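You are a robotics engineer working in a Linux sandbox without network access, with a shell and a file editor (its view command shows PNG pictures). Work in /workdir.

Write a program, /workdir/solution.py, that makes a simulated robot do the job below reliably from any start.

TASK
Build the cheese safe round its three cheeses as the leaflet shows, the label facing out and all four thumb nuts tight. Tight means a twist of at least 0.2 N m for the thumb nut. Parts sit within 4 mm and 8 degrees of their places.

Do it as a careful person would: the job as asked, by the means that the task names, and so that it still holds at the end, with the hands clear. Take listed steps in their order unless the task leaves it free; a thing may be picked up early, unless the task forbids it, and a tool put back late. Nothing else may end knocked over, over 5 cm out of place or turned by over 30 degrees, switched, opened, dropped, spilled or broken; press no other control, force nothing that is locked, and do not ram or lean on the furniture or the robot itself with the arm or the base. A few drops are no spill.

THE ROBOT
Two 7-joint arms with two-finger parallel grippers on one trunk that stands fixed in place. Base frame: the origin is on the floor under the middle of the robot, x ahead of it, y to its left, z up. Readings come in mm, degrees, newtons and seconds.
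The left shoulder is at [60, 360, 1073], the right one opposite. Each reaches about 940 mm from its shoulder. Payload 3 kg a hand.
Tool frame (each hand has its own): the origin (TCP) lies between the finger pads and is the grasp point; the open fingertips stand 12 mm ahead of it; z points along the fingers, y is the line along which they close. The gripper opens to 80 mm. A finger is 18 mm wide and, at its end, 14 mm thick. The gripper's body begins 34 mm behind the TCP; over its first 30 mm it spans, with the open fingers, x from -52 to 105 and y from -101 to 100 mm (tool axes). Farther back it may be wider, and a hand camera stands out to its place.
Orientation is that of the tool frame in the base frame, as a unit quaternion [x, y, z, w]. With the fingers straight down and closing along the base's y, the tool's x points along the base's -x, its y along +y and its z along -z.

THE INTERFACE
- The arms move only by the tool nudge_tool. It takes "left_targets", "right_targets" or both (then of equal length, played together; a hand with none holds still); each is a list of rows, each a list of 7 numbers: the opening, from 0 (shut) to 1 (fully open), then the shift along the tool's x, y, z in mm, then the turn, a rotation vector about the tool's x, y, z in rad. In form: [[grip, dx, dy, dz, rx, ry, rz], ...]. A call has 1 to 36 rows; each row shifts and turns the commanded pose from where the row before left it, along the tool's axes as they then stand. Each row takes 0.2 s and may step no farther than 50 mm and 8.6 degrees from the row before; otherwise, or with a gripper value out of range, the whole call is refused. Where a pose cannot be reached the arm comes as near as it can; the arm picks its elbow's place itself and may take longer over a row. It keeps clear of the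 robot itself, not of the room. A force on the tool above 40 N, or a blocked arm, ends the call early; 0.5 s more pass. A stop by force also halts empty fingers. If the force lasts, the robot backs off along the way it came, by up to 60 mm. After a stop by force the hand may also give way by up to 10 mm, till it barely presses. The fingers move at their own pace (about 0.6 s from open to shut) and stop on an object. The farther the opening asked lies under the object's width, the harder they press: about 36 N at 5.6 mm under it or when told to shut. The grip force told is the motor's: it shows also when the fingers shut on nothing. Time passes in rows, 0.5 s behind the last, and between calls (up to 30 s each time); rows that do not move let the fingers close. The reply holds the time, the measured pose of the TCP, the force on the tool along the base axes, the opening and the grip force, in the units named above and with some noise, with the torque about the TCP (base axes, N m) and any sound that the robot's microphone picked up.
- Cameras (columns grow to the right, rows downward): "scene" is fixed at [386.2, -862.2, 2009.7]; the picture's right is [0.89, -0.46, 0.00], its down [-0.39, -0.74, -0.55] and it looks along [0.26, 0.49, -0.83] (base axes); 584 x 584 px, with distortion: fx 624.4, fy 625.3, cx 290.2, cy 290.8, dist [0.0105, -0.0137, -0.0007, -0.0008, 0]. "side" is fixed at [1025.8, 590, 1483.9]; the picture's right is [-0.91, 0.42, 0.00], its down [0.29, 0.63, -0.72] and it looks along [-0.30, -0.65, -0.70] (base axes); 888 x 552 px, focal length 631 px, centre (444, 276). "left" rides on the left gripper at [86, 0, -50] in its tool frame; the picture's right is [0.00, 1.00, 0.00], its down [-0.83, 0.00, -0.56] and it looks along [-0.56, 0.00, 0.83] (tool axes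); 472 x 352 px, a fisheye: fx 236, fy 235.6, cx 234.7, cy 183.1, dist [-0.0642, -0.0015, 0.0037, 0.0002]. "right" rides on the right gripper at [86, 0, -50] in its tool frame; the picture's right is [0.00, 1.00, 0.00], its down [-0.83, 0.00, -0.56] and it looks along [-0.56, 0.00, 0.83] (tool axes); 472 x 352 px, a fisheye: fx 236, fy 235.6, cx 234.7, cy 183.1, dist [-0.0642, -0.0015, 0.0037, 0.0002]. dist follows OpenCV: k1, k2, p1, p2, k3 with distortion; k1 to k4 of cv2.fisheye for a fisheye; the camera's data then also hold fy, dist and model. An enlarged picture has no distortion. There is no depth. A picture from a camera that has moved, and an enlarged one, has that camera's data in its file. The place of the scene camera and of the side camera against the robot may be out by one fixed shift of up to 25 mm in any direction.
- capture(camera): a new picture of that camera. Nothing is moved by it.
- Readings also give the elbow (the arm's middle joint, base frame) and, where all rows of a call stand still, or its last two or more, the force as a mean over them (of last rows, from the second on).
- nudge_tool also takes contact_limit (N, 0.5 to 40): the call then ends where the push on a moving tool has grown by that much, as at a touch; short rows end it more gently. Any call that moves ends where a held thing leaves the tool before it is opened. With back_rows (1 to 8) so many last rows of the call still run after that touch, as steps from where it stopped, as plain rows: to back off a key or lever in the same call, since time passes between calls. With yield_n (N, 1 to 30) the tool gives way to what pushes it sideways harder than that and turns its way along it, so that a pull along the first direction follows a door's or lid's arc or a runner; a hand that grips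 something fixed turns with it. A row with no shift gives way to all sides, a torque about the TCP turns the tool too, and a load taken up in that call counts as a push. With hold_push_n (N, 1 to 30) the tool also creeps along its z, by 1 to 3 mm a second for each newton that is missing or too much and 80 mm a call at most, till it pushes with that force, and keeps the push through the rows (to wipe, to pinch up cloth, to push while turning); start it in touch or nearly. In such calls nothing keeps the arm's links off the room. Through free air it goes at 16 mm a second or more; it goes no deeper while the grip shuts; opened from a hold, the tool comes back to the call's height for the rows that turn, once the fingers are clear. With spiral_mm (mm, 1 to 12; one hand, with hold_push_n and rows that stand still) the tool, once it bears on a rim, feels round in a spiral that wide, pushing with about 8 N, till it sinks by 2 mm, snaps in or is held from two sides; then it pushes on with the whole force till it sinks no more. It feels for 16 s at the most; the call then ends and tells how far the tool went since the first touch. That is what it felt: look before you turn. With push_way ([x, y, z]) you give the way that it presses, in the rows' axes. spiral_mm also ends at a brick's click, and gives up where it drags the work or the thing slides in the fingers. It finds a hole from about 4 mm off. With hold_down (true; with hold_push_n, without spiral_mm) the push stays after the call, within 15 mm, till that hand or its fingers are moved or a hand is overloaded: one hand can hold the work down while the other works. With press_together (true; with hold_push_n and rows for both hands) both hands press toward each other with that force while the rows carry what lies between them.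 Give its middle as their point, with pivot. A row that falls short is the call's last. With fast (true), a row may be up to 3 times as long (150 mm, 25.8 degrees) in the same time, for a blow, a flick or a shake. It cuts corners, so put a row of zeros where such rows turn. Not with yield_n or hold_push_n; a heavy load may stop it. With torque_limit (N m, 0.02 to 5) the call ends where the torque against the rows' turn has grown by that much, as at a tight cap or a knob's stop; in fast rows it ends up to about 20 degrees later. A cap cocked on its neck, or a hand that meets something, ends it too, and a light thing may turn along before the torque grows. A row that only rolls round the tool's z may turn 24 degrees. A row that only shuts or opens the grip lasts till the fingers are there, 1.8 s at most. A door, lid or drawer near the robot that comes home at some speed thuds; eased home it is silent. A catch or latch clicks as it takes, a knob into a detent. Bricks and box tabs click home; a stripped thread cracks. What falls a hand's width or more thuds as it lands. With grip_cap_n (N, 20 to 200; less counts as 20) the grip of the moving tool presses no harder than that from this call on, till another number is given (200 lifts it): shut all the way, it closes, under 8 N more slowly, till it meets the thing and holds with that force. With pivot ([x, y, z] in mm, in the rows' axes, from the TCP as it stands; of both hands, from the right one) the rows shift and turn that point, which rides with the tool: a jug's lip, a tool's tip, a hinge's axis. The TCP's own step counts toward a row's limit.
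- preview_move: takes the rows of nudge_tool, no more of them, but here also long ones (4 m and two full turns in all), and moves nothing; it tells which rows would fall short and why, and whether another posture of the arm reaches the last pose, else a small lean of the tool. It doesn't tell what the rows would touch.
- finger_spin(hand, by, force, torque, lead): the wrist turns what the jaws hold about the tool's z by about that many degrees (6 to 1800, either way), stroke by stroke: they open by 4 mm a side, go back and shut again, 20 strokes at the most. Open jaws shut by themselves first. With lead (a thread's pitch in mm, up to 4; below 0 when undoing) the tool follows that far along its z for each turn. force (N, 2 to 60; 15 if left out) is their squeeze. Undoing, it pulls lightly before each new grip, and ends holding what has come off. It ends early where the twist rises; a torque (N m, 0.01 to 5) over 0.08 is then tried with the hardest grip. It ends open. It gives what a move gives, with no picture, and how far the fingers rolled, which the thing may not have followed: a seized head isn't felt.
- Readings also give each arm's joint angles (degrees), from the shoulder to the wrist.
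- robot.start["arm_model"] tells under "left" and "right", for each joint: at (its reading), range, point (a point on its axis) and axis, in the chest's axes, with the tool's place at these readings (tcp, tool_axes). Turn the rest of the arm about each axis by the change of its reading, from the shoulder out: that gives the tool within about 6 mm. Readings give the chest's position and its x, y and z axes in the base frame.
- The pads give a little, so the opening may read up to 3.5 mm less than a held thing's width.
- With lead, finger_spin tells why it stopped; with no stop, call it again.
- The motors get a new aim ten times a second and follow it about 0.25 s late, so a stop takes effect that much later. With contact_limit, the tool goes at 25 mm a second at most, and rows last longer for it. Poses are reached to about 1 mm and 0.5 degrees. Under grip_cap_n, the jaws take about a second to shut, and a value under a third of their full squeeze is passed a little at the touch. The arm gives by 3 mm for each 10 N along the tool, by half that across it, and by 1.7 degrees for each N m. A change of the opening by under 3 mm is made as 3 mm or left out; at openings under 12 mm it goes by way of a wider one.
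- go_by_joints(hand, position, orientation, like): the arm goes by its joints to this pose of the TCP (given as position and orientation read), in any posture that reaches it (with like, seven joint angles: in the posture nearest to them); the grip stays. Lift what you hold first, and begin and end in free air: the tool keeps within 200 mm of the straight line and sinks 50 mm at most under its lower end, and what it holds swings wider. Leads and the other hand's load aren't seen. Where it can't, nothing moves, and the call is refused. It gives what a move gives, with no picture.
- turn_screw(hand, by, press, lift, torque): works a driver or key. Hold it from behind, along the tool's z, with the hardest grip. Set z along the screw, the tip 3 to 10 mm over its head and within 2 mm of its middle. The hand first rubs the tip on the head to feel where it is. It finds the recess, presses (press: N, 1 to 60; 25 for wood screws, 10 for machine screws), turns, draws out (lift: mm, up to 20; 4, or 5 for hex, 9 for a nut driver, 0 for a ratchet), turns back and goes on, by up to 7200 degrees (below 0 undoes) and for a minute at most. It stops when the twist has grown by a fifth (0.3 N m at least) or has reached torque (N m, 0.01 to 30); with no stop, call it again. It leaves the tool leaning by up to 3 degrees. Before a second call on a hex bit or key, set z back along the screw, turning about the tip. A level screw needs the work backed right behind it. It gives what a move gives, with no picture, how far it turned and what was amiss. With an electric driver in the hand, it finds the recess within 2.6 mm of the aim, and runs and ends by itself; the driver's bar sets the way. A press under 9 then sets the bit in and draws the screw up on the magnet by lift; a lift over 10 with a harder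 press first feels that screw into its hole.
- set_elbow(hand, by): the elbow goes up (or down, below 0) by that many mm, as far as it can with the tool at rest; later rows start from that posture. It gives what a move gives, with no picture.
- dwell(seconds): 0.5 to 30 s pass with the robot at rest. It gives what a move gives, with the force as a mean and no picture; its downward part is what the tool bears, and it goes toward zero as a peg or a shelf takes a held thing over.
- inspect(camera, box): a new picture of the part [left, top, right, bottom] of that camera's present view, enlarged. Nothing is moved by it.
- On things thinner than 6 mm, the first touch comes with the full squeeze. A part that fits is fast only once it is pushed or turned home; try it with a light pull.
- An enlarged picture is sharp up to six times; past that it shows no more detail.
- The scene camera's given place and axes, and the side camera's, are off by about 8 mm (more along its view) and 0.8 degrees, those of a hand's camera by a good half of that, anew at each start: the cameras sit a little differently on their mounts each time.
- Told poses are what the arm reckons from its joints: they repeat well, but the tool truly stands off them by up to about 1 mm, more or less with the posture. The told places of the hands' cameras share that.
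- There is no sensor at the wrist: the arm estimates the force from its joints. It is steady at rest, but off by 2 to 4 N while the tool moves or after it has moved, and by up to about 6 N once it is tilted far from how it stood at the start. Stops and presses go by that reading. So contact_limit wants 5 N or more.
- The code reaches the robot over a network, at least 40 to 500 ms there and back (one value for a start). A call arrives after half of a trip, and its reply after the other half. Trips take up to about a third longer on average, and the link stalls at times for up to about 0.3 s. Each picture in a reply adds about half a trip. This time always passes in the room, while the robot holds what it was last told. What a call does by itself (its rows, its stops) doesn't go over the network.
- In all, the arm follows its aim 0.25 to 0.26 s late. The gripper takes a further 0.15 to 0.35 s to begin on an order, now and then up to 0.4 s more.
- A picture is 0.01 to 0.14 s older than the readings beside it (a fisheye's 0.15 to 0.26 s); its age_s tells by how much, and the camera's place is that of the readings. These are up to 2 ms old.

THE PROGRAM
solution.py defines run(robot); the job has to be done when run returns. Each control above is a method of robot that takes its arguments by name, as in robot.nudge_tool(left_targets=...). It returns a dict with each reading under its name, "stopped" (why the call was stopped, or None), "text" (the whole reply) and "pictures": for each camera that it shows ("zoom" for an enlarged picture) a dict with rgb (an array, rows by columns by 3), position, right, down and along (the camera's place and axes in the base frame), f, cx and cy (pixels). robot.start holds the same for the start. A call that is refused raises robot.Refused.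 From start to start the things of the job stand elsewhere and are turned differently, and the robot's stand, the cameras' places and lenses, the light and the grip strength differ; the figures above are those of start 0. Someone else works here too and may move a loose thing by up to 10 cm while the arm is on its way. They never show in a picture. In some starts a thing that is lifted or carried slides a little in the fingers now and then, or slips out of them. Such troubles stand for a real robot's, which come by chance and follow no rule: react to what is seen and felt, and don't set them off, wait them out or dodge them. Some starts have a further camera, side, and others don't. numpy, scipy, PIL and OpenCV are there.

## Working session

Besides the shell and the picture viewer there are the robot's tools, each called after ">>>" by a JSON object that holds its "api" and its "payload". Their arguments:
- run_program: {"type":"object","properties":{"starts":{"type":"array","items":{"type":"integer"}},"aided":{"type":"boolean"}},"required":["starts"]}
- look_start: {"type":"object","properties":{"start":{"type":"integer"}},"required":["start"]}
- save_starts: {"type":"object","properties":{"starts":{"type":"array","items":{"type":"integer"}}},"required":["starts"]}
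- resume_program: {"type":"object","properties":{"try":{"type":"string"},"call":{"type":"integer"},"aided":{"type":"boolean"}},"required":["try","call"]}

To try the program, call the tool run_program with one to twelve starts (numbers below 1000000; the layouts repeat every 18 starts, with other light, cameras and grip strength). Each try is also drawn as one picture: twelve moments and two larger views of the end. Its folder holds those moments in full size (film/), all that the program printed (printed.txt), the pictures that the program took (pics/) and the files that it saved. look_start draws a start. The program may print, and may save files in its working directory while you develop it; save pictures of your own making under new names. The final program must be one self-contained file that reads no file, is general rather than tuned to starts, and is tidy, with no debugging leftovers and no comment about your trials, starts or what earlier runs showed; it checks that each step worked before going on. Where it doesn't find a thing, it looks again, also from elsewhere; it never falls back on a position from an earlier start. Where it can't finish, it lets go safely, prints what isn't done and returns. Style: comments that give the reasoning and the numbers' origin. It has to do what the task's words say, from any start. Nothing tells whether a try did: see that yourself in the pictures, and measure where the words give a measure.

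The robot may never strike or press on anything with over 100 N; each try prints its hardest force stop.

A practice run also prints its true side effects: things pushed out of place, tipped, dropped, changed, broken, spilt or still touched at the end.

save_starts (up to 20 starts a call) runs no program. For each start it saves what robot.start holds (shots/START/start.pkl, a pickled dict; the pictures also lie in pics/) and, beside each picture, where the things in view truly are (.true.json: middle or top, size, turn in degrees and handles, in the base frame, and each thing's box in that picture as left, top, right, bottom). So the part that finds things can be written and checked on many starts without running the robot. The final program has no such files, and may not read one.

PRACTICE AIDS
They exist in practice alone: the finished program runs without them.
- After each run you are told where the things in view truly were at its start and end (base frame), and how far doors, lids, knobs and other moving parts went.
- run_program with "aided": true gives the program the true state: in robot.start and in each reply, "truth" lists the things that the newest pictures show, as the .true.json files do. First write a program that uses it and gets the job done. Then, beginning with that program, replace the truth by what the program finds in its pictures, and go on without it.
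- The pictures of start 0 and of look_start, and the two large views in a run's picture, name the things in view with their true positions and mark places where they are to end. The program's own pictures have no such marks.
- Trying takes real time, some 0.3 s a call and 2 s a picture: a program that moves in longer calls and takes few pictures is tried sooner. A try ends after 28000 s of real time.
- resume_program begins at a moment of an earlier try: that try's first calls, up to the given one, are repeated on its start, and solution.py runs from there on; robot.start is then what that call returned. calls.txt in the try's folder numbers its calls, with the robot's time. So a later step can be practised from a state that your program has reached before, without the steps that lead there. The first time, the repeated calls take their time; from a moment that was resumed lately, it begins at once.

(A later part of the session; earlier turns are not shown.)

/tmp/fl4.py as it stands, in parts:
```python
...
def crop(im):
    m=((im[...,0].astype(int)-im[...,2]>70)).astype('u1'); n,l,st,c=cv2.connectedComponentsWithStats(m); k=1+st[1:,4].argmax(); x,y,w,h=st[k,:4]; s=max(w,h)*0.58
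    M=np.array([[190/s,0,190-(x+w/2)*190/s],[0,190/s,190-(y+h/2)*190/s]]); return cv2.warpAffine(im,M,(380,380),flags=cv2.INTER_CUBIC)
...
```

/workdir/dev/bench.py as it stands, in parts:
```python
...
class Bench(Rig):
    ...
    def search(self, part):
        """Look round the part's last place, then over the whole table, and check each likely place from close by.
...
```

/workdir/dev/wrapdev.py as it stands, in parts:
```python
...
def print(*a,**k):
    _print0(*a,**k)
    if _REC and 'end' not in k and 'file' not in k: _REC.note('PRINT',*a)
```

View /tmp/a.png

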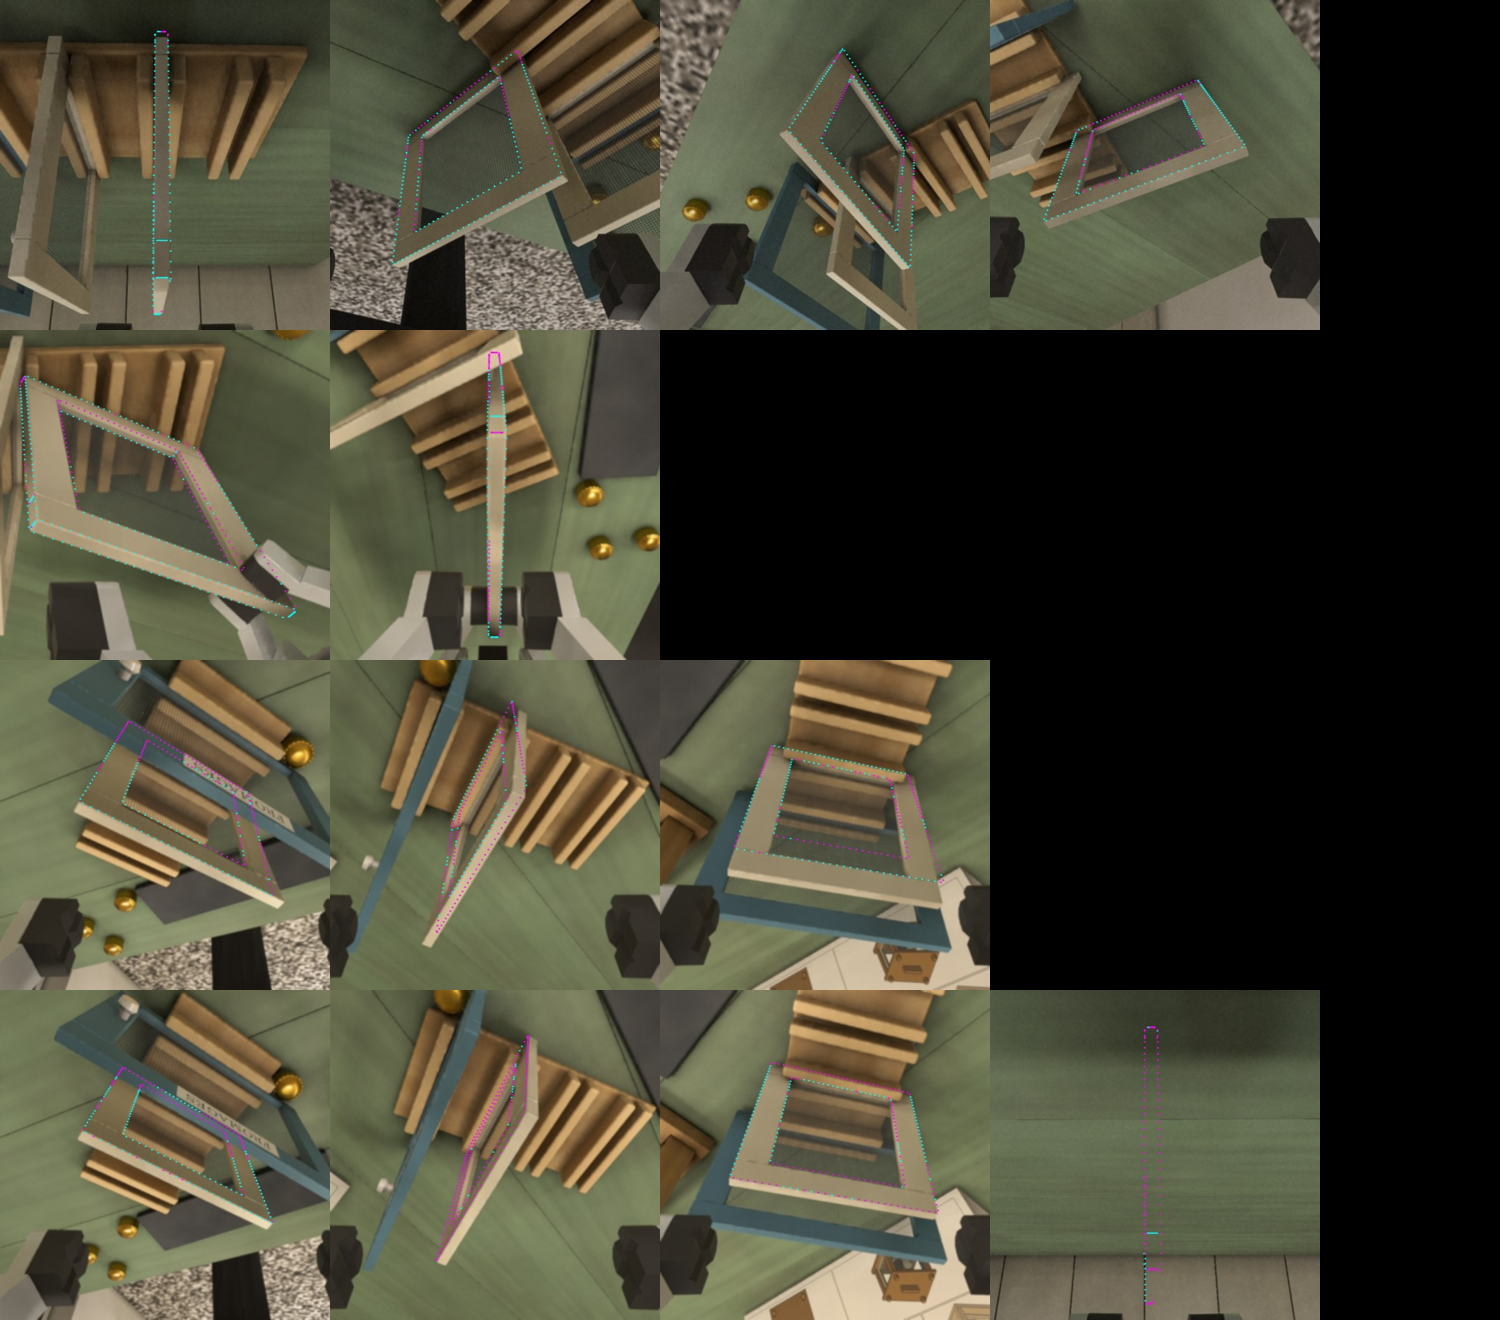

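```bash
cd /workdir; cat dev/routes.py; grep -h "PRINT Starting" runs/0{18,19,20,21,22}_*/log.txt | sed 's/^\[[0-9 ]*\] PRINT Starting the step again: //' | cut -c1-70 | sed 's/[0-9]\+/N/g' | sort | uniq -c | sort -rn | head -40
```

```text
# ----------------------------------------------------------------------------
# Routes for sliding and for carrying
# ----------------------------------------------------------------------------

ROOM = ((0, -1100), (1200, 900))    # more than the arms can reach


def hand_and_load(opening, held=None):
    return np.vstack([hand_skin(opening)] + ([apply(held.pose, held.shape.skin)] if held else []))


def clearance(tool, opening, cloud, held=None):
    """How near the hand, and what it holds, come to the cloud's points (up to 25 mm)."""
    least = nearest_box(apply(inverse(tool), cloud), hand_boxes(opening), 25.0)
    if held:
        least = nearest_box(apply(inverse(tool @ held.pose), cloud), held.shape.bulk, least)
    return least


def table_clearance(tool, opening, held=None):
    return nearest_box(apply(tool, hand_and_load(opening, held)), TABLE_BLOCK, 25.0)


def forearm_room(arm, places, fingers, cloud):
    """How far the forearm stays, seen from above, from whatever is high enough to meet it."""
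    points = arm.forearm(places, fingers)
    tall = cloud[cloud[:, 2] > points[..., 2].min() - 50]
    return room_map(tall, ROOM)(points).min(0) - 55 if len(tall) else np.full(places.shape[:-1], np.inf)


def is_clear(arm, poses, cloud):
    """Empty fingers take up to a second to reach a new opening, so at first their present one counts too."""
    route = arm.route(poses, 12)
    if not arm.held and any(clearance(pose, arm.width, cloud) < 6 for pose in route[:15]):
        return False
    return all(clearance(pose, arm.span, cloud, arm.held) > 12 and table_clearance(pose, arm.span, arm.held) > 4
               and forearm_room(arm, pose[:3, 3], pose[:3, 2], cloud) > 0 for pose in route)


def room_map(things, area):
    """A function that tells how far points are, seen from above, from the things and from the area's border."""
    low, high = np.array(area)
    free = np.pad(np.ones((high - low) // 2, np.uint8), 1)

    def cells(points):
        index = ((points[..., :2] - low) / 2 + 1).astype(int).clip(0, np.array(free.shape) - 1)
        return index[..., 0], index[..., 1]

    free[cells(things)] = 0
    distances = 2 * cv2.distanceTransform(free, cv2.DIST_L2, 5)
    return lambda points: distances[cells(points)]


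def ticks_through(place, low, high):
    """Lattice lines 10 mm apart, in x and in y, that cover an area and cross at the place; and its index among them."""
    before = np.maximum(np.ceil((place[:2] - low) / 10), 0).astype(int)
    return [np.arange(p - 10 * n, max(p, end) + 10, 10) for p, n, end in zip(place, before, high)], tuple(before)


def cheapest_route(where, toll, first, goal_cost):
    """Search a lattice of three dimensions, in which a step costs its length by `where` times
    the toll. Returns `where` along the way from the node `first` to the best goal, or None."""
    number = np.arange(toll.size).reshape(toll.shape)
    nodes, links = np.argwhere(np.isfinite(toll)), []
    for move in lattice((-1, -1, -1), (1, 1, 1), 1)[:13].astype(int):   # the other 13 are their opposites
        inner = nodes[((nodes + move >= 0) & (nodes + move < toll.shape)).all(1)]
        a, b = tuple(inner.T), tuple((inner + move).T)
        cost = np.linalg.norm(where[a] - where[b], axis=1) * (toll[a] + toll[b]) / 2
        links.append(np.column_stack([number[a], number[b], cost])[np.isfinite(cost)])
    links = np.vstack(links)
    graph = coo_matrix((links[:, 2], links[:, :2].T.astype(int)), shape=(toll.size,) * 2)
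    cost, before = dijkstra(graph, directed=False, indices=number[first], return_predecessors=True)
    cost += goal_cost.ravel()
    route = [cost.argmin()]
    while before[route[-1]] >= 0:
        route.append(before[route[-1]])
    return where.reshape(toll.size, -1)[route[::-1]] if np.isfinite(cost.min()) else None


def slide_planner(part, cloud, overhang, turns, goal_cost):
    """A function that, given an arm and its grip on a flat part, returns the part's moves on the cheapest way to a good
    goal, each counted from where it is now; or None. goal_cost takes a function that carries a point of the part to all
    poses of the lattice, and their yaws. The part may jut out over the table's front edge. A degree counts as 2 mm."""
    start, half = part.footprint()
    (xs, ys), first = ticks_through(part.middle, np.add(TABLE_AREA[0], 40), TABLE_AREA[1])
    first += (np.abs(turns).argmin(),)
    x, y, yaws = np.meshgrid(xs, ys, yaw_of(start) + turns, indexing="ij")
    cos, sin = np.cos(np.radians(yaws)), np.sin(np.radians(yaws))

    def carried(point):
        u, v, w = apply(inverse(start) @ part.pose, point)
        return np.stack([x + cos * u - sin * v, y + sin * u + cos * v, np.full(x.shape, TABLE + w)], -1)

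    def room_for(points, pose, above, area):
        room = room_map(cloud[cloud[:, 2] > above], area)
        return np.min([room(carried(point)) for point in apply(pose, points)], 0)

    outline = np.vstack([along_edges(rectangle(*half, 0), 12)[0], lattice((*-half, 0), (*half, 0), 300)])
    own_room = room_for(outline, inverse(part.pose) @ start, 0, np.subtract(TABLE_AREA, [(overhang, 0), (0, 0)]))
    # It may have come to rest against something, so for its first 30 mm it may brush along that.
    leaving = np.hypot(x - start[0, 3], y - start[1, 3]) + 2 * np.abs(turns) < 31
    own_room, goal_costs = np.where(leaving, own_room.clip(3.1), own_room), goal_cost(carried, yaws)

    def plan(arm, grip):
        tool, span = part.pose @ grip.pose, grip.opening / 2 + 14
        fingers = lattice((-9, -span, 0), (9, span, 0), 200)
        body = np.vstack([lattice((-35, -104, -34), (35, 104, -34), 35), lattice((-52, 0, -40), (110, 0, -40), 27),
                          lattice((0, -104, -150), (0, 104, -150), 35)])
        places = carried(grip.pose[:3, 3])
        pointing = carried(apply(grip.pose, UP)) - places
        room = np.min([own_room, room_for(fingers, grip.pose, tool[2, 3] - 15, TABLE_AREA),
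                       room_for(body, grip.pose, apply(tool, body)[:, 2].min() - 6, ROOM) - 14], 0)
        if tool[2, 2] > -0.99:      # upright fingers keep the forearm over the rods
            room = np.minimum(room, forearm_room(arm, places, pointing, cloud))
        twist = arm.easy_yaw(tool[:3, 3]) + arm.twist(tool) + turns - arm.easy_yaw(places)
        in_reach = (arm.spare_reach(places, pointing) > 6) & (arm.bend(places, pointing) > 0) & (np.abs(twist) < 145)
        toll = np.where(in_reach & (room > 3), 1 + 150 / room.clip(3) ** 2, np.inf)
        toll[first] = 1
        route = cheapest_route(np.stack([x, y, 2 * yaws], -1), toll, first, np.where(room > 6, goal_costs, np.inf))
        return None if route is None else [placed(*node[:2], TABLE, node[2] / 2) @ inverse(start) for node in route]

    return plan


def least_heights(body, xs, ys, stages, cloud):
    """How high the TCP has to be at each place and in each stage of its turn for the body's
    points to pass 4 mm over the table, and 8 mm over or 15 mm beside all that stands on it."""
    low = np.array([xs[0], ys[0]]) - 350
    grid = np.stack(np.meshgrid(np.arange(low[0], xs[-1] + 350, 5), np.arange(low[1], ys[-1] + 350, 5),
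                                indexing="ij"), -1)
    skyline = (TABLE + 4) * ((grid > TABLE_BLOCK[0, 0, :2]) & (grid < TABLE_BLOCK[0, 1, :2])).all(-1)
    cells = np.rint((cloud[:, :2] - low) / 5).astype(int).clip(0, np.array(skyline.shape) - 1)
    np.maximum.at(skyline, tuple(cells.T), cloud[:, 2] + 8)
    skyline = cv2.dilate(skyline, cv2.getStructuringElement(cv2.MORPH_ELLIPSE, (7, 7)))
    width = skyline.shape[1]
    nodes = (70 + 2 * np.arange(len(xs)))[:, None, None] * width + (70 + 2 * np.arange(len(ys)))[:, None]
    heights = []
    for angles in stages:
        points = apply(tool_pose(0, 0, 0, *angles), body)
        points = points[np.argsort(points[:, 2])]
        offsets, lowest = np.unique(np.rint(points[:, :2] / 5).astype(int) @ (width, 1), return_index=True)
        heights.append((skyline.ravel()[nodes + offsets] - points[lowest, 2]).max(-1))
    return np.stack(heights, -1)


def carry_route(arm, goal, cloud):
    """Poses that keep the load low, over bare table and away from its edge, so that a slip does least harm."""
    part, start, end = arm.held, arm.stance(arm.aim), arm.stance(goal)
    stages = np.linspace(start[3:], end[3:], int(np.linalg.norm(end[3:] - start[3:]) / 7.9) + 2)
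    (xs, ys), first = ticks_through(start, np.minimum(start, end)[:2] - 120, np.maximum(start, end)[:2] + 120)
    floor = min(start[2], end[2])
    x, y, stage = np.meshgrid(xs, ys, np.arange(len(stages)), indexing="ij")
    z = np.maximum(least_heights(hand_and_load(arm.span, part), xs, ys, stages, cloud), floor)
    places, tools = np.stack([x, y, z], -1), [tool_pose(0, 0, 0, *angles) for angles in stages]
    load = places + [apply(tool @ part.pose, part.shape.middle) for tool in tools]
    spare = np.stack([arm.spare_reach(places[:, :, i], tool[:3, 2]) for i, tool in enumerate(tools)], -1)
    # A falling part can hit what is within its own size. It rolls by 100 mm or so: from 110 to 190 mm
    # inside the edge, it stays both on the table and within reach.
    size = np.linalg.norm(part.shape.high)
    toll = (1 + (z - floor) / 20 + 3 * (1 - room_map(cloud, ROOM)(load) / size).clip(0)
            + (np.abs(load[..., 0] - TABLE_AREA[0][0] - 150) - 40).clip(0) / 20
            + 30 * ((spare < 8) | (np.abs(stages[:, 0] - arm.easy_yaw(places)) > 150)))
    goal_cost = np.full(toll.shape, np.inf)
    goal_cost[np.abs(xs - end[0]).argmin(), np.abs(ys - end[1]).argmin(), -1] = 0
    route = cheapest_route(np.concatenate([places, 8.0 * stage[..., None]], -1), toll, (*first, 0), goal_cost)
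    route[-1, :2] = end[:2]
    # It rises early: dropped right beside an obstacle, a tall part would topple onto it.
    way = np.r_[0, np.linalg.norm(np.diff(route[:, :2], axis=0), axis=1).cumsum()]
    ahead = way - way[:, None]
    route[:, 2] = np.where((ahead > -21) & (ahead < 21 + 0.6 * part.shape.high[2]), route[:, 2], 0).max(1)
    route[[0, -1], 2] = np.maximum(route[[0, -1], 2], (start[2], end[2]))
    return [tool_pose(*node[:3], *stages[round(node[3] / 8)]) for node in [*route[:-1:2], route[-1]]] + [goal]
     44 the held thing left the tool (injected).
     33 stopped in row N (right hand): the held thing left the tool; the comm
     21 stopped in row N (right hand): the held thing left the tool; the comma
     20 a nut lies in the way.
     12 askew (injected).
     10 the fingers stopped at N mm, not on the roof.
      9 the nut isn't where it was.
      8 stopped in row N (left hand): the held thing left the tool; the comman
      8 left hand out of reach, approached as far as the arm can.
      7 the roof isn't where it was.
      7 stopped in row N (left hand): the held thing left the tool; the comma
      6 the post sticks on its way down.
      6 the base isn't where it was.
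      6 a post's top can't be made out.
      5 the right arm ended N mm and N degrees off its aim.
      5 stopped in row N (right hand): the force on the tool passed its limit 
      4 the fingers met something on their way round the short panel.
      3 the post has left the fingers.
      3 stopped in row N (right hand): the force on the tool passed its limit
      2 the short panel isn't where it was.
      2 the short panel hangs askew in the fingers.
      2 the short panel doesn't stand as it should.
      2 the nut has left the fingers.
      2 the goat cheese doesn't sit right.
      1 the short panel doesn't sit in the fingers as it did.
      1 the short panel doesn't reach the base.
      1 the right arm finds no way.
      1 the rack isn't where it was.
      1 the rack has left the fingers.
      1 the post doesn't sit right.
      1 the post doesn't go into its socket.
      1 the nut isn't between the fingers.
      1 the nut doesn't sit right.
      1 the nut doesn't go onto its rod.
      1 the long panel sticks on its way down.
      1 the long panel isn't where it was.
      1 the labelled panel isn't where it was.
      1 the labelled panel hangs askew in the fingers.
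      1 the goat cheese isn't where it was.
      1 the goat cheese has left the fingers.
```

```bash
cd /workdir; cat dev/arms.py
```

```text
# ----------------------------------------------------------------------------
# The arms
# ----------------------------------------------------------------------------

class Mishap(Exception):
    """Something did not go as planned; the step looks again and starts over."""


def tool_pose(x, y, z, yaw, tilt=0.0, lean=0.0):
    """Fingers down with the camera's side heading to `yaw`, then tilted about
    the tool's y and leaned about its x. These six numbers are a 'stance'."""
    return placed(x, y, z, yaw) @ turn("x", 180) @ turn("y", tilt) @ turn("x", lean)


class Arm:
    def __init__(self, name, start):
        self.name, self.side = name, 1 if name == "left" else -1
        self.shoulder = np.array([60.0, 360.0 * self.side, 1073.0])
        # Out of the other arm's way, and 600 mm from the shoulder: at about 520 the upper arm stands upright,
        # where the first and third joints lose their hold on each other.
        self.rest = tool_pose(640, 470, 1020, 180) if name == "left" else tool_pose(630, -540, 1020, 180)
        self.held = self.grip = None
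        self.bound_for, self.misses = self.rest, []     # its latest goal, and those after which something went wrong
        self.opening = 80.0         # as asked; `width` is as measured
        self.read(start)
        self.camera = Camera(name, start["pictures"][name], self.pose)

    def read(self, reply, rows=None):
        """`aim` is the commanded pose, from which the next rows count. The tool sticks and slips
        about it by 0.4 mm at random, so after rows that ran through, a reading corrects it only in part."""
        axes = Rotation.from_quat(reply[self.name + "_orientation"]).as_matrix()
        self.pose = frame(reply[self.name + "_position"], axes)
        self.width = reply[self.name + "_gripper_width"]
        self.squeeze = reply[self.name + "_grip_force"]
        self.force = np.array(reply[self.name + "_contact_force"])
        self.moment = np.array(reply[self.name + "_moment"])
        self.joints = reply[self.name + "_joint angles"]
        if rows is None:
            self.aim = self.pose
        else:
            for row in rows:
                self.aim = self.aim @ from_step(np.array(row[1:]))
            self.aim = between(self.aim, self.pose, 0.6 if np.abs(self.force).max() < 4 else 0.0)

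    @property
    def span(self):
        """How far apart the fingers are, or are about to be."""
        return self.grip.width if self.held else self.opening

    def pinches(self, grip):
        """Is something of the grip's width between the fingers? The pads give by up to 3.5 mm."""
        return grip.width - 4.5 < self.width < grip.width + 2.5 and self.squeeze > 2

    def easy_yaw(self, place):
        """The middle of the 310 degrees that the wrist can turn through there."""
        x, y = np.moveaxis(np.asarray(place)[..., :2] - self.shoulder[:2], -1, 0)
        return 180 + np.degrees(np.arctan2(y, x)) - 45 * self.side

    def twist(self, pose):
        return wrap(yaw_of(pose) - self.easy_yaw(pose[:3, 3]))

    def stance(self, pose):
        _, pitch, roll = Rotation.from_matrix(pose[:3, :3]).as_euler("ZYX", degrees=True)
        return np.r_[pose[:3, 3], self.easy_yaw(pose[:3, 3]) + self.twist(pose), -pitch, wrap(roll - 180)]

    def spare_reach(self, places, fingers=-UP):
        """From the arm model: the wrist's middle lies 207 mm behind the TCP and
        88 mm aside, and stays within 719 mm of the shoulder."""
        wrist = places - 207 * fingers - self.shoulder
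        return 719 - np.hypot((wrist * fingers).sum(-1), np.linalg.norm(np.cross(wrist, fingers), axis=-1) - 88)

    def reaches(self, pose, spare=8.0):
        return self.spare_reach(pose[:3, 3], pose[:3, 2]) >= spare and abs(self.twist(pose)) < 145

    def forearm(self, places, fingers):
        """Points within 50 mm of which the wrist and the forearm lie, as low as
        a stretched arm has them. The wrist's motor stands out sideways by 130 mm."""
        flange = places - 207 * fingers
        side = unit(np.cross(fingers, self.shoulder - flange))
        wrist = flange + 88 * np.cross(side, fingers)
        back = unit(self.shoulder - wrist)
        return np.array([wrist + along * back + aside * side for along in (0, 70) for aside in (-80, 0, 80)])

    def bend(self, places, fingers):
        """By how many degrees the fingers stay steeper than the forearm, with the elbow upright; a turn to the side
        counts for a third. In line with the forearm, the wrist flips over. From the arm model: the upper arm is
        327 long, the forearm 393, and its axis dips 12 degrees more than its chord."""
        outward = unit((places - self.shoulder) * (1, 1, 0))
        ahead, aside = (fingers * outward).sum(-1), np.cross(fingers, outward)[..., 2]
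        span = np.clip(719 - self.spare_reach(places, fingers), 300, 719)
        drop = self.shoulder[2] - places[..., 2] + 207 * fingers[..., 2] + 88 * ahead
        dip = np.arcsin(drop / span) + np.arccos((span ** 2 + 393 ** 2 - 327 ** 2) / (2 * 393 * span)) + np.radians(12)
        return np.degrees(-ahead * np.sin(dip) - fingers[..., 2] * np.cos(dip) + np.abs(aside) / 3)

    def want_of_bend(self, pose):
        return max(25 - self.bend(pose[:3, 3], pose[:3, 2]), 0)

    def misses_at(self, pose):
        return sum(distance < 25 and angle < 20 for distance, angle in (gap(pose, miss) for miss in self.misses))

    def is_at_ease(self, pose):
        """Neither nearly stretched nor near the upright."""
        return self.reaches(pose, 15) and np.linalg.norm((pose[:3, 3] - self.shoulder)[:2]) > 575

    def within_reach(self, pose, spare=4.0):
        """The pose, drawn level towards the shoulder as far as need be."""
        inward = (self.shoulder - pose[:3, 3]) * (1, 1, 0)
        poses = (frame(share * inward) @ pose for share in np.arange(0, 0.6, 0.004))
        return next((p for p in poses if self.spare_reach(p[:3, 3], p[:3, 2]) >= spare), pose)

    def climb(self, pose, height):
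        """Poses from this one up to a height, straight up as far as the arm is long enough."""
        rise = max(height - pose[2, 3], 0)
        return [pose] + [self.within_reach(shift(z=z) @ pose) for z in np.linspace(0, rise, int(rise / 44 + 1.99))[1:]]

    def route(self, poses, step, degrees=8.0):
        """Poses through the given ones, no more than a step apart. With a tilted hand, yaw and lean add up."""
        route, stance = [poses[0]], self.stance(poses[0])
        for pose in poses[1:]:
            way = self.stance(pose) - stance
            angle = np.hypot(abs(way[3]) + abs(way[5]), way[4])
            count = int(np.ceil(max(np.linalg.norm(way[:3]) / step, angle / degrees, 1e-6)))
            route += [tool_pose(*(stance + way * (i + 1) / count)) for i in range(count)]
            stance = stance + way
        return route

    def rows(self, poses, step, degrees=8.0):
        return self.rows_along(self.route([self.aim, *poses], step, degrees))

    def rows_along(self, route):
        return [[self.opening / 80, *map(float, to_step(inverse(a) @ b))] for a, b in zip(route, route[1:])]

    def still(self, count):
        return [[self.opening / 80] + [0.0] * 6] * count

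    def roll(self, degrees, step=23.9):
        """Rows that only roll about the fingers, clockwise from above; they may be 24 degrees long."""
        count = max(1, int(np.ceil(abs(degrees) / step)))
        return [[self.opening / 80] + [0.0] * 5 + [float(np.radians(degrees / count))]] * count


class Rig:
    """Moves and pictures; keeps the arms' readings up to date."""

    def __init__(self, robot):
        self.robot = robot
        self.left, self.right = self.arms = Arm("left", robot.start), Arm("right", robot.start)
        self.has_knocked = False

    def play(self, rows, **options):
        """Play {arm: rows} together. Returns why they were stopped, if they were."""
        count = max(map(len, rows.values()))
        for first in range(0, count, 36):
            now = {arm: (own + arm.still(count - len(own)))[first:first + 36] for arm, own in rows.items()}
            try:
                reply = self.robot.nudge_tool(**{arm.name + "_targets": own for arm, own in now.items()}, **options)
            except self.robot.Refused as refusal:
                raise Mishap(f"a move was refused ({refusal})") from refusal
            stopped = reply["stopped"] or next((key for key in reply if "out of reach" in key), None)
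            for arm, own in now.items():
                arm.read(reply, None if stopped else own)
            if stopped:
                self.has_knocked |= "passed its limit" in stopped or "blocked" in stopped
                return stopped
        return None

    def move(self, routes, step=45.0, settle=0):
        """Move {arm: poses} through free air, a load at 150 mm/s at most, and rest for `settle` rows."""
        stopped = self.play({arm: arm.rows(poses, min(step, 30) if arm.held else step) + arm.still(settle)
                             for arm, poses in routes.items()})
        if stopped:
            raise Mishap(stopped)
        for arm, poses in routes.items():
            if arm.held and not arm.pinches(arm.grip):
                raise Mishap(f"the {arm.held.kind} has left the fingers")
            distance, angle = gap(arm.pose, poses[-1])
            if distance > 6 or angle > 3:
                raise Mishap(f"the {arm.name} arm ended {distance:.0f} mm and {angle:.0f} degrees off its aim")

    def can_follow(self, arm, poses):
        route = arm.route([arm.aim, *poses], 45)
        route = [route[i] for i in np.linspace(0, len(route) - 1, min(len(route), 36)).astype(int)]
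        reply = self.robot.preview_move(**{arm.name + "_targets": arm.rows_along(route)})
        return arm.name + " hand would fall short" not in reply

    def go_by_joints(self, arm, goals, posture):
        """To the first of these poses that the robot doesn't refuse."""
        for goal in goals:
            with suppress(self.robot.Refused):
                return arm.read(self.robot.go_by_joints(
                    hand=arm.name, position=goal[:3, 3].tolist(), like=posture,
                    orientation=Rotation.from_matrix(goal[:3, :3]).as_quat().tolist()))
        print(f"The {arm.name} arm keeps its posture.")

    def picture(self, arm):
        picture = self.robot.capture(camera=arm.name)["pictures"][arm.name]
        return View(picture, arm.camera, arm.width)

    def enlarged(self, arm, points, margin=6.0):
        """An enlarged picture round these points and `margin` mm more, or None if they are out of view."""
        lens = arm.camera.lens
        seen = apply(inverse(arm.pose @ arm.camera.mount), points)
        seen = seen[seen[:, 2] > np.cos(np.radians(52)) * np.linalg.norm(seen, axis=1)]
        if not len(seen):
            return None
        pixels = to_pixels(lens, seen)
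        border = margin * lens["f"] / np.linalg.norm(seen, axis=1)[:, None]
        low, high = (pixels - border).min(0), (pixels + border).max(0)
        # Six times is the most that shows more detail: a box of 472 / 6 pixels.
        half = np.maximum((high - low) / 2, 39)
        size = np.array([472, 352])
        box = np.r_[np.maximum((low + high) / 2 - half, 0), np.minimum((low + high) / 2 + half, size)]
        if (box[2:] - box[:2]).min() < 20:
            return None
        picture = self.robot.inspect(camera=arm.name, box=[int(b) for b in box])["pictures"]["zoom"]
        return View(picture, arm.camera, arm.width)
```

```bash
cd /workdir; cat > /tmp/mont.py <<'E'
import sys
from PIL import Image
run=sys.argv[1]; H=int(sys.argv[2]); fs=sys.argv[3:]
import glob
ims=[Image.open(sorted(glob.glob(f'/workdir/runs/{run}/ov/{int(f):04d}_*.jpg'))[0]) for f in fs]
W=1500
ims=[i.resize((int(i.width*H/i.height),H)) for i in ims]
out=Image.new('RGB',(W,H*8))
x=y=0
for i in ims:
    if x+i.width>W: x=0;y+=H
    out.paste(i,(x,y)); x+=i.width
out.crop((0,0,W,y+H)).save('/tmp/a.png')
E
python3 /tmp/mont.py 022_start62 480 358 359 379 672 677 690
for r in runs/022_* runs/021_*; do echo -n "$(basename $r): "; grep -E "=====|fit base sup" $r/log.txt | sed 's/^\[[0-9 ]*\] //' | awk '/=====/{s=$2} /fit base sup/{printf "%s:%s ", s, $4}'; echo; done | sed 's/:0\./:/g' | cut -c1-250
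```

```text
022_start59: 
022_start60: 
022_start61: 
022_start62: 
022_start63: 
022_start64: 
022_start65: 
022_start66: 
022_start67: 
022_start68: 
022_start69: 
022_start70: 
021_start33: 
021_start34: 
021_start35: 
021_start43: 
021_start50: 
021_start52: 
021_start53: 
021_start54: 
021_start55: 
021_start56: 
021_start57: 
021_start58: 
```

View /tmp/a.png

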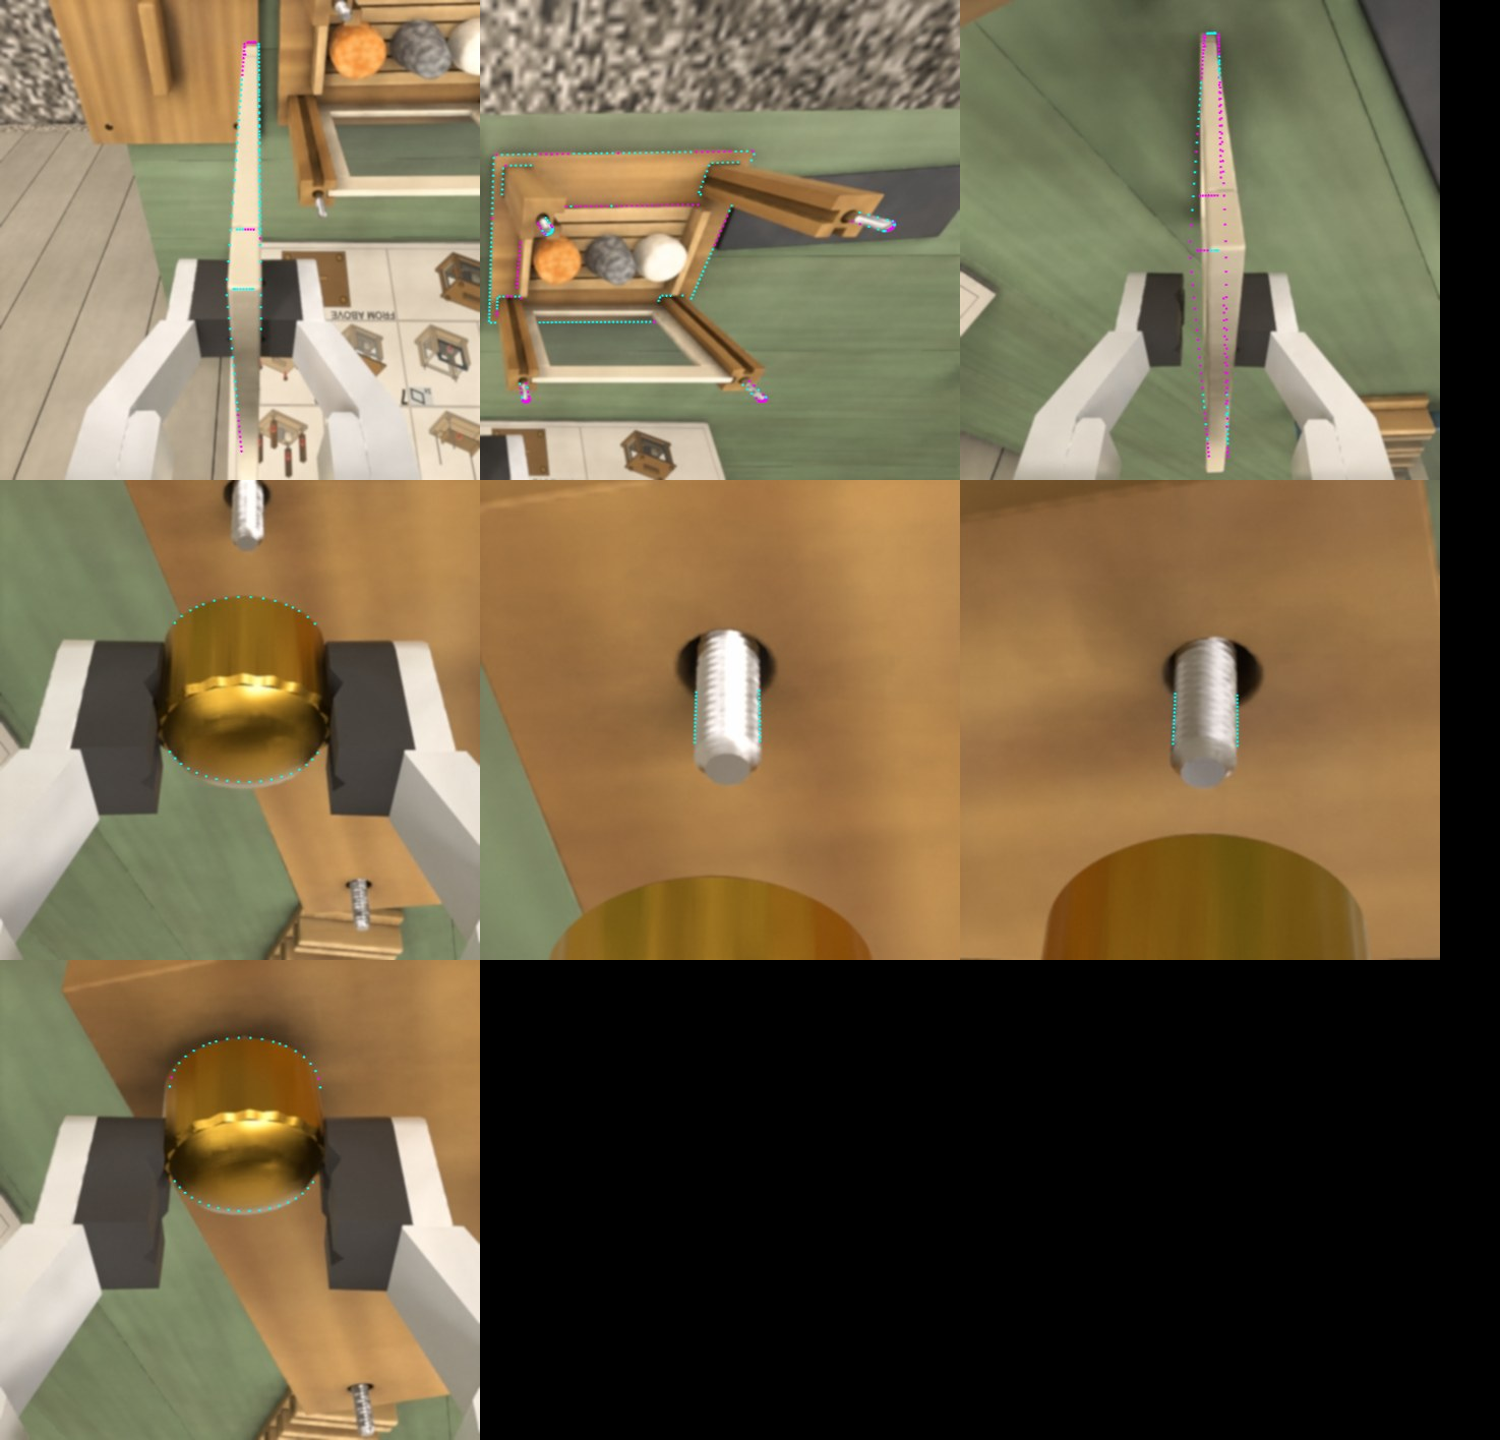

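```bash
cd /workdir; grep -n -B3 -A14 "^STANDING *=" dev/vision.py; sed -n '/^def fit(/,/^def fit_held/p' dev/vision.py; for r in runs/022_* runs/021_*; do echo -n "$(basename $r): "; grep -E "^\[.*(=====|fit base sup)" $r/log.txt | sed 's/^\[[0-9 ]*\] *//' | awk '/=====/{s=$2} /fit base/{printf "%s:%s ", s, $4}'; echo; done | sed 's/:0\./:/g' | cut -c1-250; grep -m2 "fit base" runs/022_start59/log.txt
```

```text
17-
18-# How far a pose may be from the guess. A standing thing is free in its plane;
19-# a held one can sink and swing between the pads (tool axes).
20:STANDING = spread(10, 10, 0.3, 0.1, 0.1, 10)
21-STANDING_ROUND = spread(10, 10, 0.3, 0.1, 0.1, 0.01)
22-PROPPED = spread(10, 10, 6, 6, 6, 10)
23-LEANING = spread(4, 4, 4, 4, 4, 4)
24-GRIPPED = spread(0.4, 0.5, 4, 0.4, 5, 0.4)
25-SWUNG = spread(0.1, 0.5, 0.1, 0.4, 5, 0.4)
26-SEATED = spread(3, 3, 3, 1, 1, 3)
27-GRIPPED_ROUND = spread(2, 0.7, 3, 0.5, 3, 0.01)
28-SUNK = spread(0.01, 0.7, 3, 0.01, 0.01, 0.01)   # of a nut the fingers leave too little in view to tell more
29-ACROSS_PADS = spread(0.01, 0.7, 0.01, 0.8, 0.01, 0.5)
30-IN_SOCKET = spread(3, 3, 0.5, 0.1, 0.1, 2)
31-HELD_OUT = spread(10, 1.5, 6, 0.7, 5, 0.7)      # a panel in the other hand, in its own axes
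32-UNBOUND = spread(20, 20, 10, 2, 2, 10)
33-MOUNT_ERROR = spread(5, 5, 5, 0.6, 0.6, 0.6)        # as the robot's description gives it
34-ARM_ERROR = spread(0.3, 0.3, 0.3, 0.06, 0.06, 0.06)  # told against true pose, view by view
def fit(views, freedoms, others=(), reach=6.0, widths=(1.5, 0.8, 0.6)):
    """Fit parts ({part: spread}) that lie within `reach` mm of their poses. Returns each part's support."""
    others = list(dict.fromkeys([*others, *freedoms]))
    priors = {part: (part.pose, sigma) for part, sigma in freedoms.items()}
    for part, sigma in freedoms.items():
        for width in (reach, reach / 3):
            if width >= 2:
                snap(part, views, others, sigma, width)
    for width in widths:
        traces = traces_of(views, freedoms, others, width)
        solve(traces, priors)
    return {part: support(traces, part) for part in freedoms}


def fit_held(view, part, sigma, others):
022_start59: 
022_start60: 
022_start61: 
022_start62: 
022_start63: 
022_start64: 
022_start65: 
022_start66: 
022_start67: 
022_start68: 
022_start69: 
022_start70: 
021_start33: 
021_start34: 
021_start35: 
021_start43: 
021_start50: 
021_start52: 
021_start53: 
021_start54: 
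021_start55: 
021_start56: 
021_start57: 
021_start58: 
[44 83]   fit base  sup 0.94 d [ 0.23 -0.42 -0.15 -0.06 -0.09 -0.05] at [ 811.07 -136.84  739.85  -98.15    0.11]
[47 87]   fit base  sup 0.84 d [ 0.01  0.11  0.1  -0.01 -0.01  0.02] at [ 811.18 -136.87  740.1   -98.13    0.02]
```

```bash
cd /workdir; python3 - <<'E'
import re,glob,collections
S=collections.defaultdict(list)
for r in sorted(glob.glob('runs/02[012]_*')):
    s=-1
    for l in open(r+'/log.txt',errors='ignore'):
        m=re.match(r'\[\d+ \d+\]\s*===== (\d+)',l)
        if m: s=int(m[1])
        m=re.match(r'\[(\d+) \d+\]\s*fit (base|roof)\s+sup (\S+) d \[(.*?)\]',l)
        if m: S[(s,m[2])].append((float(m[3]),r[5:],int(m[1]),[float(x) for x in m[4].split()]))
for k in sorted(S):
    v=sorted(S[k]); print(k,len(v),'min',[x[0] for x in v[:10]],'med',v[len(v)//2][0])
for k in sorted(S):
    for x in sorted(S[k]):
        if x[0]<0.61 and 11<k[0]<17 and k[1]=='base': print(k,x)
E
```

```text
(1, 'roof') 82 min [0.03, 0.08, 0.09, 0.3, 0.3, 0.33, 0.36, 0.48, 0.86, 0.87] med 0.94
(2, 'base') 30 min [0.89, 0.91, 0.91, 0.91, 0.92, 0.92, 0.92, 0.92, 0.93, 0.93] med 0.94
(3, 'base') 75 min [0.67, 0.71, 0.72, 0.73, 0.74, 0.75, 0.76, 0.77, 0.78, 0.79] med 0.89
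(4, 'base') 39 min [0.26, 0.4, 0.41, 0.57, 0.8, 0.81, 0.81, 0.82, 0.83, 0.83] med 0.85
(5, 'base') 47 min [0.71, 0.77, 0.81, 0.88, 0.88, 0.9, 0.9, 0.92, 0.92, 0.92] med 0.96
(6, 'base') 69 min [0.73, 0.76, 0.77, 0.78, 0.78, 0.79, 0.79, 0.79, 0.8, 0.8] med 0.88
(7, 'base') 46 min [0.76, 0.78, 0.78, 0.79, 0.8, 0.8, 0.81, 0.82, 0.83, 0.83] med 0.87
(8, 'base') 37 min [0.8, 0.8, 0.81, 0.82, 0.82, 0.82, 0.83, 0.83, 0.84, 0.84] med 0.86
(9, 'base') 35 min [0.69, 0.8, 0.8, 0.82, 0.82, 0.83, 0.83, 0.84, 0.84, 0.85] med 0.87
(10, 'base') 36 min [0.7, 0.74, 0.74, 0.74, 0.75, 0.76, 0.77, 0.77, 0.79, 0.79] med 0.84
(11, 'base') 35 min [0.72, 0.74, 0.77, 0.79, 0.81, 0.81, 0.82, 0.83, 0.83, 0.84] med 0.88
(12, 'base') 34 min [0.68, 0.72, 0.73, 0.73, 0.77, 0.79, 0.79, 0.79, 0.79, 0.8] med 0.83
(13, 'base') 40 min [0.58, 0.58, 0.58, 0.59, 0.62, 0.64, 0.65, 0.65, 0.66, 0.67] med 0.72
(14, 'base') 36 min [0.61, 0.66, 0.7, 0.71, 0.72, 0.73, 0.73, 0.75, 0.75, 0.75] med 0.79
(15, 'base') 32 min [0.63, 0.64, 0.69, 0.69, 0.69, 0.71, 0.74, 0.76, 0.76, 0.77] med 0.81
(16, 'base') 28 min [0.55, 0.56, 0.61, 0.64, 0.65, 0.66, 0.69, 0.7, 0.74, 0.77] med 0.8
(16, 'roof') 52 min [0.83, 0.86, 0.86, 0.86, 0.86, 0.87, 0.87, 0.88, 0.88, 0.88] med 0.91
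(17, 'roof') 46 min [0.26, 0.26, 0.66, 0.72, 0.73, 0.76, 0.77, 0.79, 0.8, 0.81] med 0.89
(18, 'roof') 40 min [0.76, 0.77, 0.77, 0.79, 0.8, 0.8, 0.82, 0.83, 0.83, 0.83] med 0.88
(19, 'roof') 41 min [0.68, 0.71, 0.71, 0.73, 0.78, 0.79, 0.79, 0.8, 0.8, 0.8] med 0.88
(20, 'roof') 41 min [0.73, 0.78, 0.82, 0.82, 0.82, 0.83, 0.83, 0.84, 0.84, 0.84] med 0.88
(13, 'base') (0.58, '022_start62', 359, [0.03, 0.66, 0.38, 0.01, 0.0, -0.01])
(13, 'base') (0.58, '022_start62', 359, [0.05, 0.64, 0.42, 0.0, 0.0, -0.01])
(13, 'base') (0.58, '022_start70', 297, [0.03, -0.73, 0.55, 0.03, 0.07, -0.04])
(13, 'base') (0.59, '022_start70', 297, [0.03, -0.73, 0.55, 0.04, 0.08, -0.04])
(16, 'base') (0.55, '022_start70', 424, [-0.11, -0.0, -0.04, -0.01, 0.0, -0.1])
(16, 'base') (0.56, '022_start70', 424, [-0.14, 0.03, -0.04, -0.01, -0.05, -0.11])
```

```bash
cd /workdir; python3 - <<'E'
import re,glob,collections
n=0
for r in sorted(glob.glob('runs/01[2-9]_*')+glob.glob('runs/02*_*')):
    try: L=[l for l in open(r+'/log.txt',errors='ignore') if l.startswith('[')]
    except: continue
    for i,l in enumerate(L):
        m=re.search(r'play l\d+ \[(.*?)\] w(\S+) g(\S+).*contact_limit.: 10',l)
        if m:
            n+=1
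            nxt=' | '.join(re.sub(r'\s+',' ',x)[:70] for x in L[i+1:i+3] if 'left the' in x or 'PRINT' in x)
            if float(m[2])<6.0 or nxt: print(r[5:],l[:11],m[1].split()[:3],'w',m[2],nxt[:90])
print(n)
E
for r in runs/022_*; do grep -m1 -E "fit long panel +sup" $r/log.txt | sed 's/.* at //'; done
```

```text
016_start18 [477 837] p ['792.', '275.4', '892.4'] w 5.8 
016_start18 [515 907] p ['821.4', '226.6', '894.9'] w 6.4 [516 910] stopped nudge_tool stopped in row 11 (left hand): the held t
016_start18 [636 1162]  ['829.', '175.4', '894.7'] w 5.5 
019_start29 [378 710] p ['768.3', '196.8', '894.8'] w 6.5 [380 712] stopped nudge_tool stopped in row 8 (left hand): the held th
021_start54 [301 622] p ['792.9', '275.1', '893.4'] w 5.9 
021_start55 [395 745] p ['799.8', '284.6', '894.5'] w 6.3 [397 750] stopped nudge_tool stopped in row 20 (left hand): the held t
022_start64 [266 516] p ['753.9', '244.', '895.8'] w 4.9 [268 520] stopped nudge_tool stopped in row 12 (left hand): the held t
022_start69 [241 502] p ['793.', '326.3', '893.5'] w 6.3 [243 507] stopped nudge_tool stopped in row 19 (left hand): the held t
257
[984.56 -53.38 747.77  25.03   0.03]
[908.52  17.8  747.76  18.09   0.13]
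[812.23 -33.3  746.93  -6.15   0.1 ]
[852.43 281.09 748.13 155.92   0.07]
[853.57 -71.55 747.41   6.04   0.13]
[801.47 -16.43 747.53  -7.31   0.17]
[871.03 248.53 747.85 142.92   0.38]
[795.88 -88.45 747.29   2.55   0.11]
[842.98  13.66 747.39   0.26   0.1 ]
[949.57 -65.62 748.1   37.95   0.16]
[855.97 298.01 747.71 156.98   0.03]
[888.83 316.66 748.08 156.71   0.26]
```

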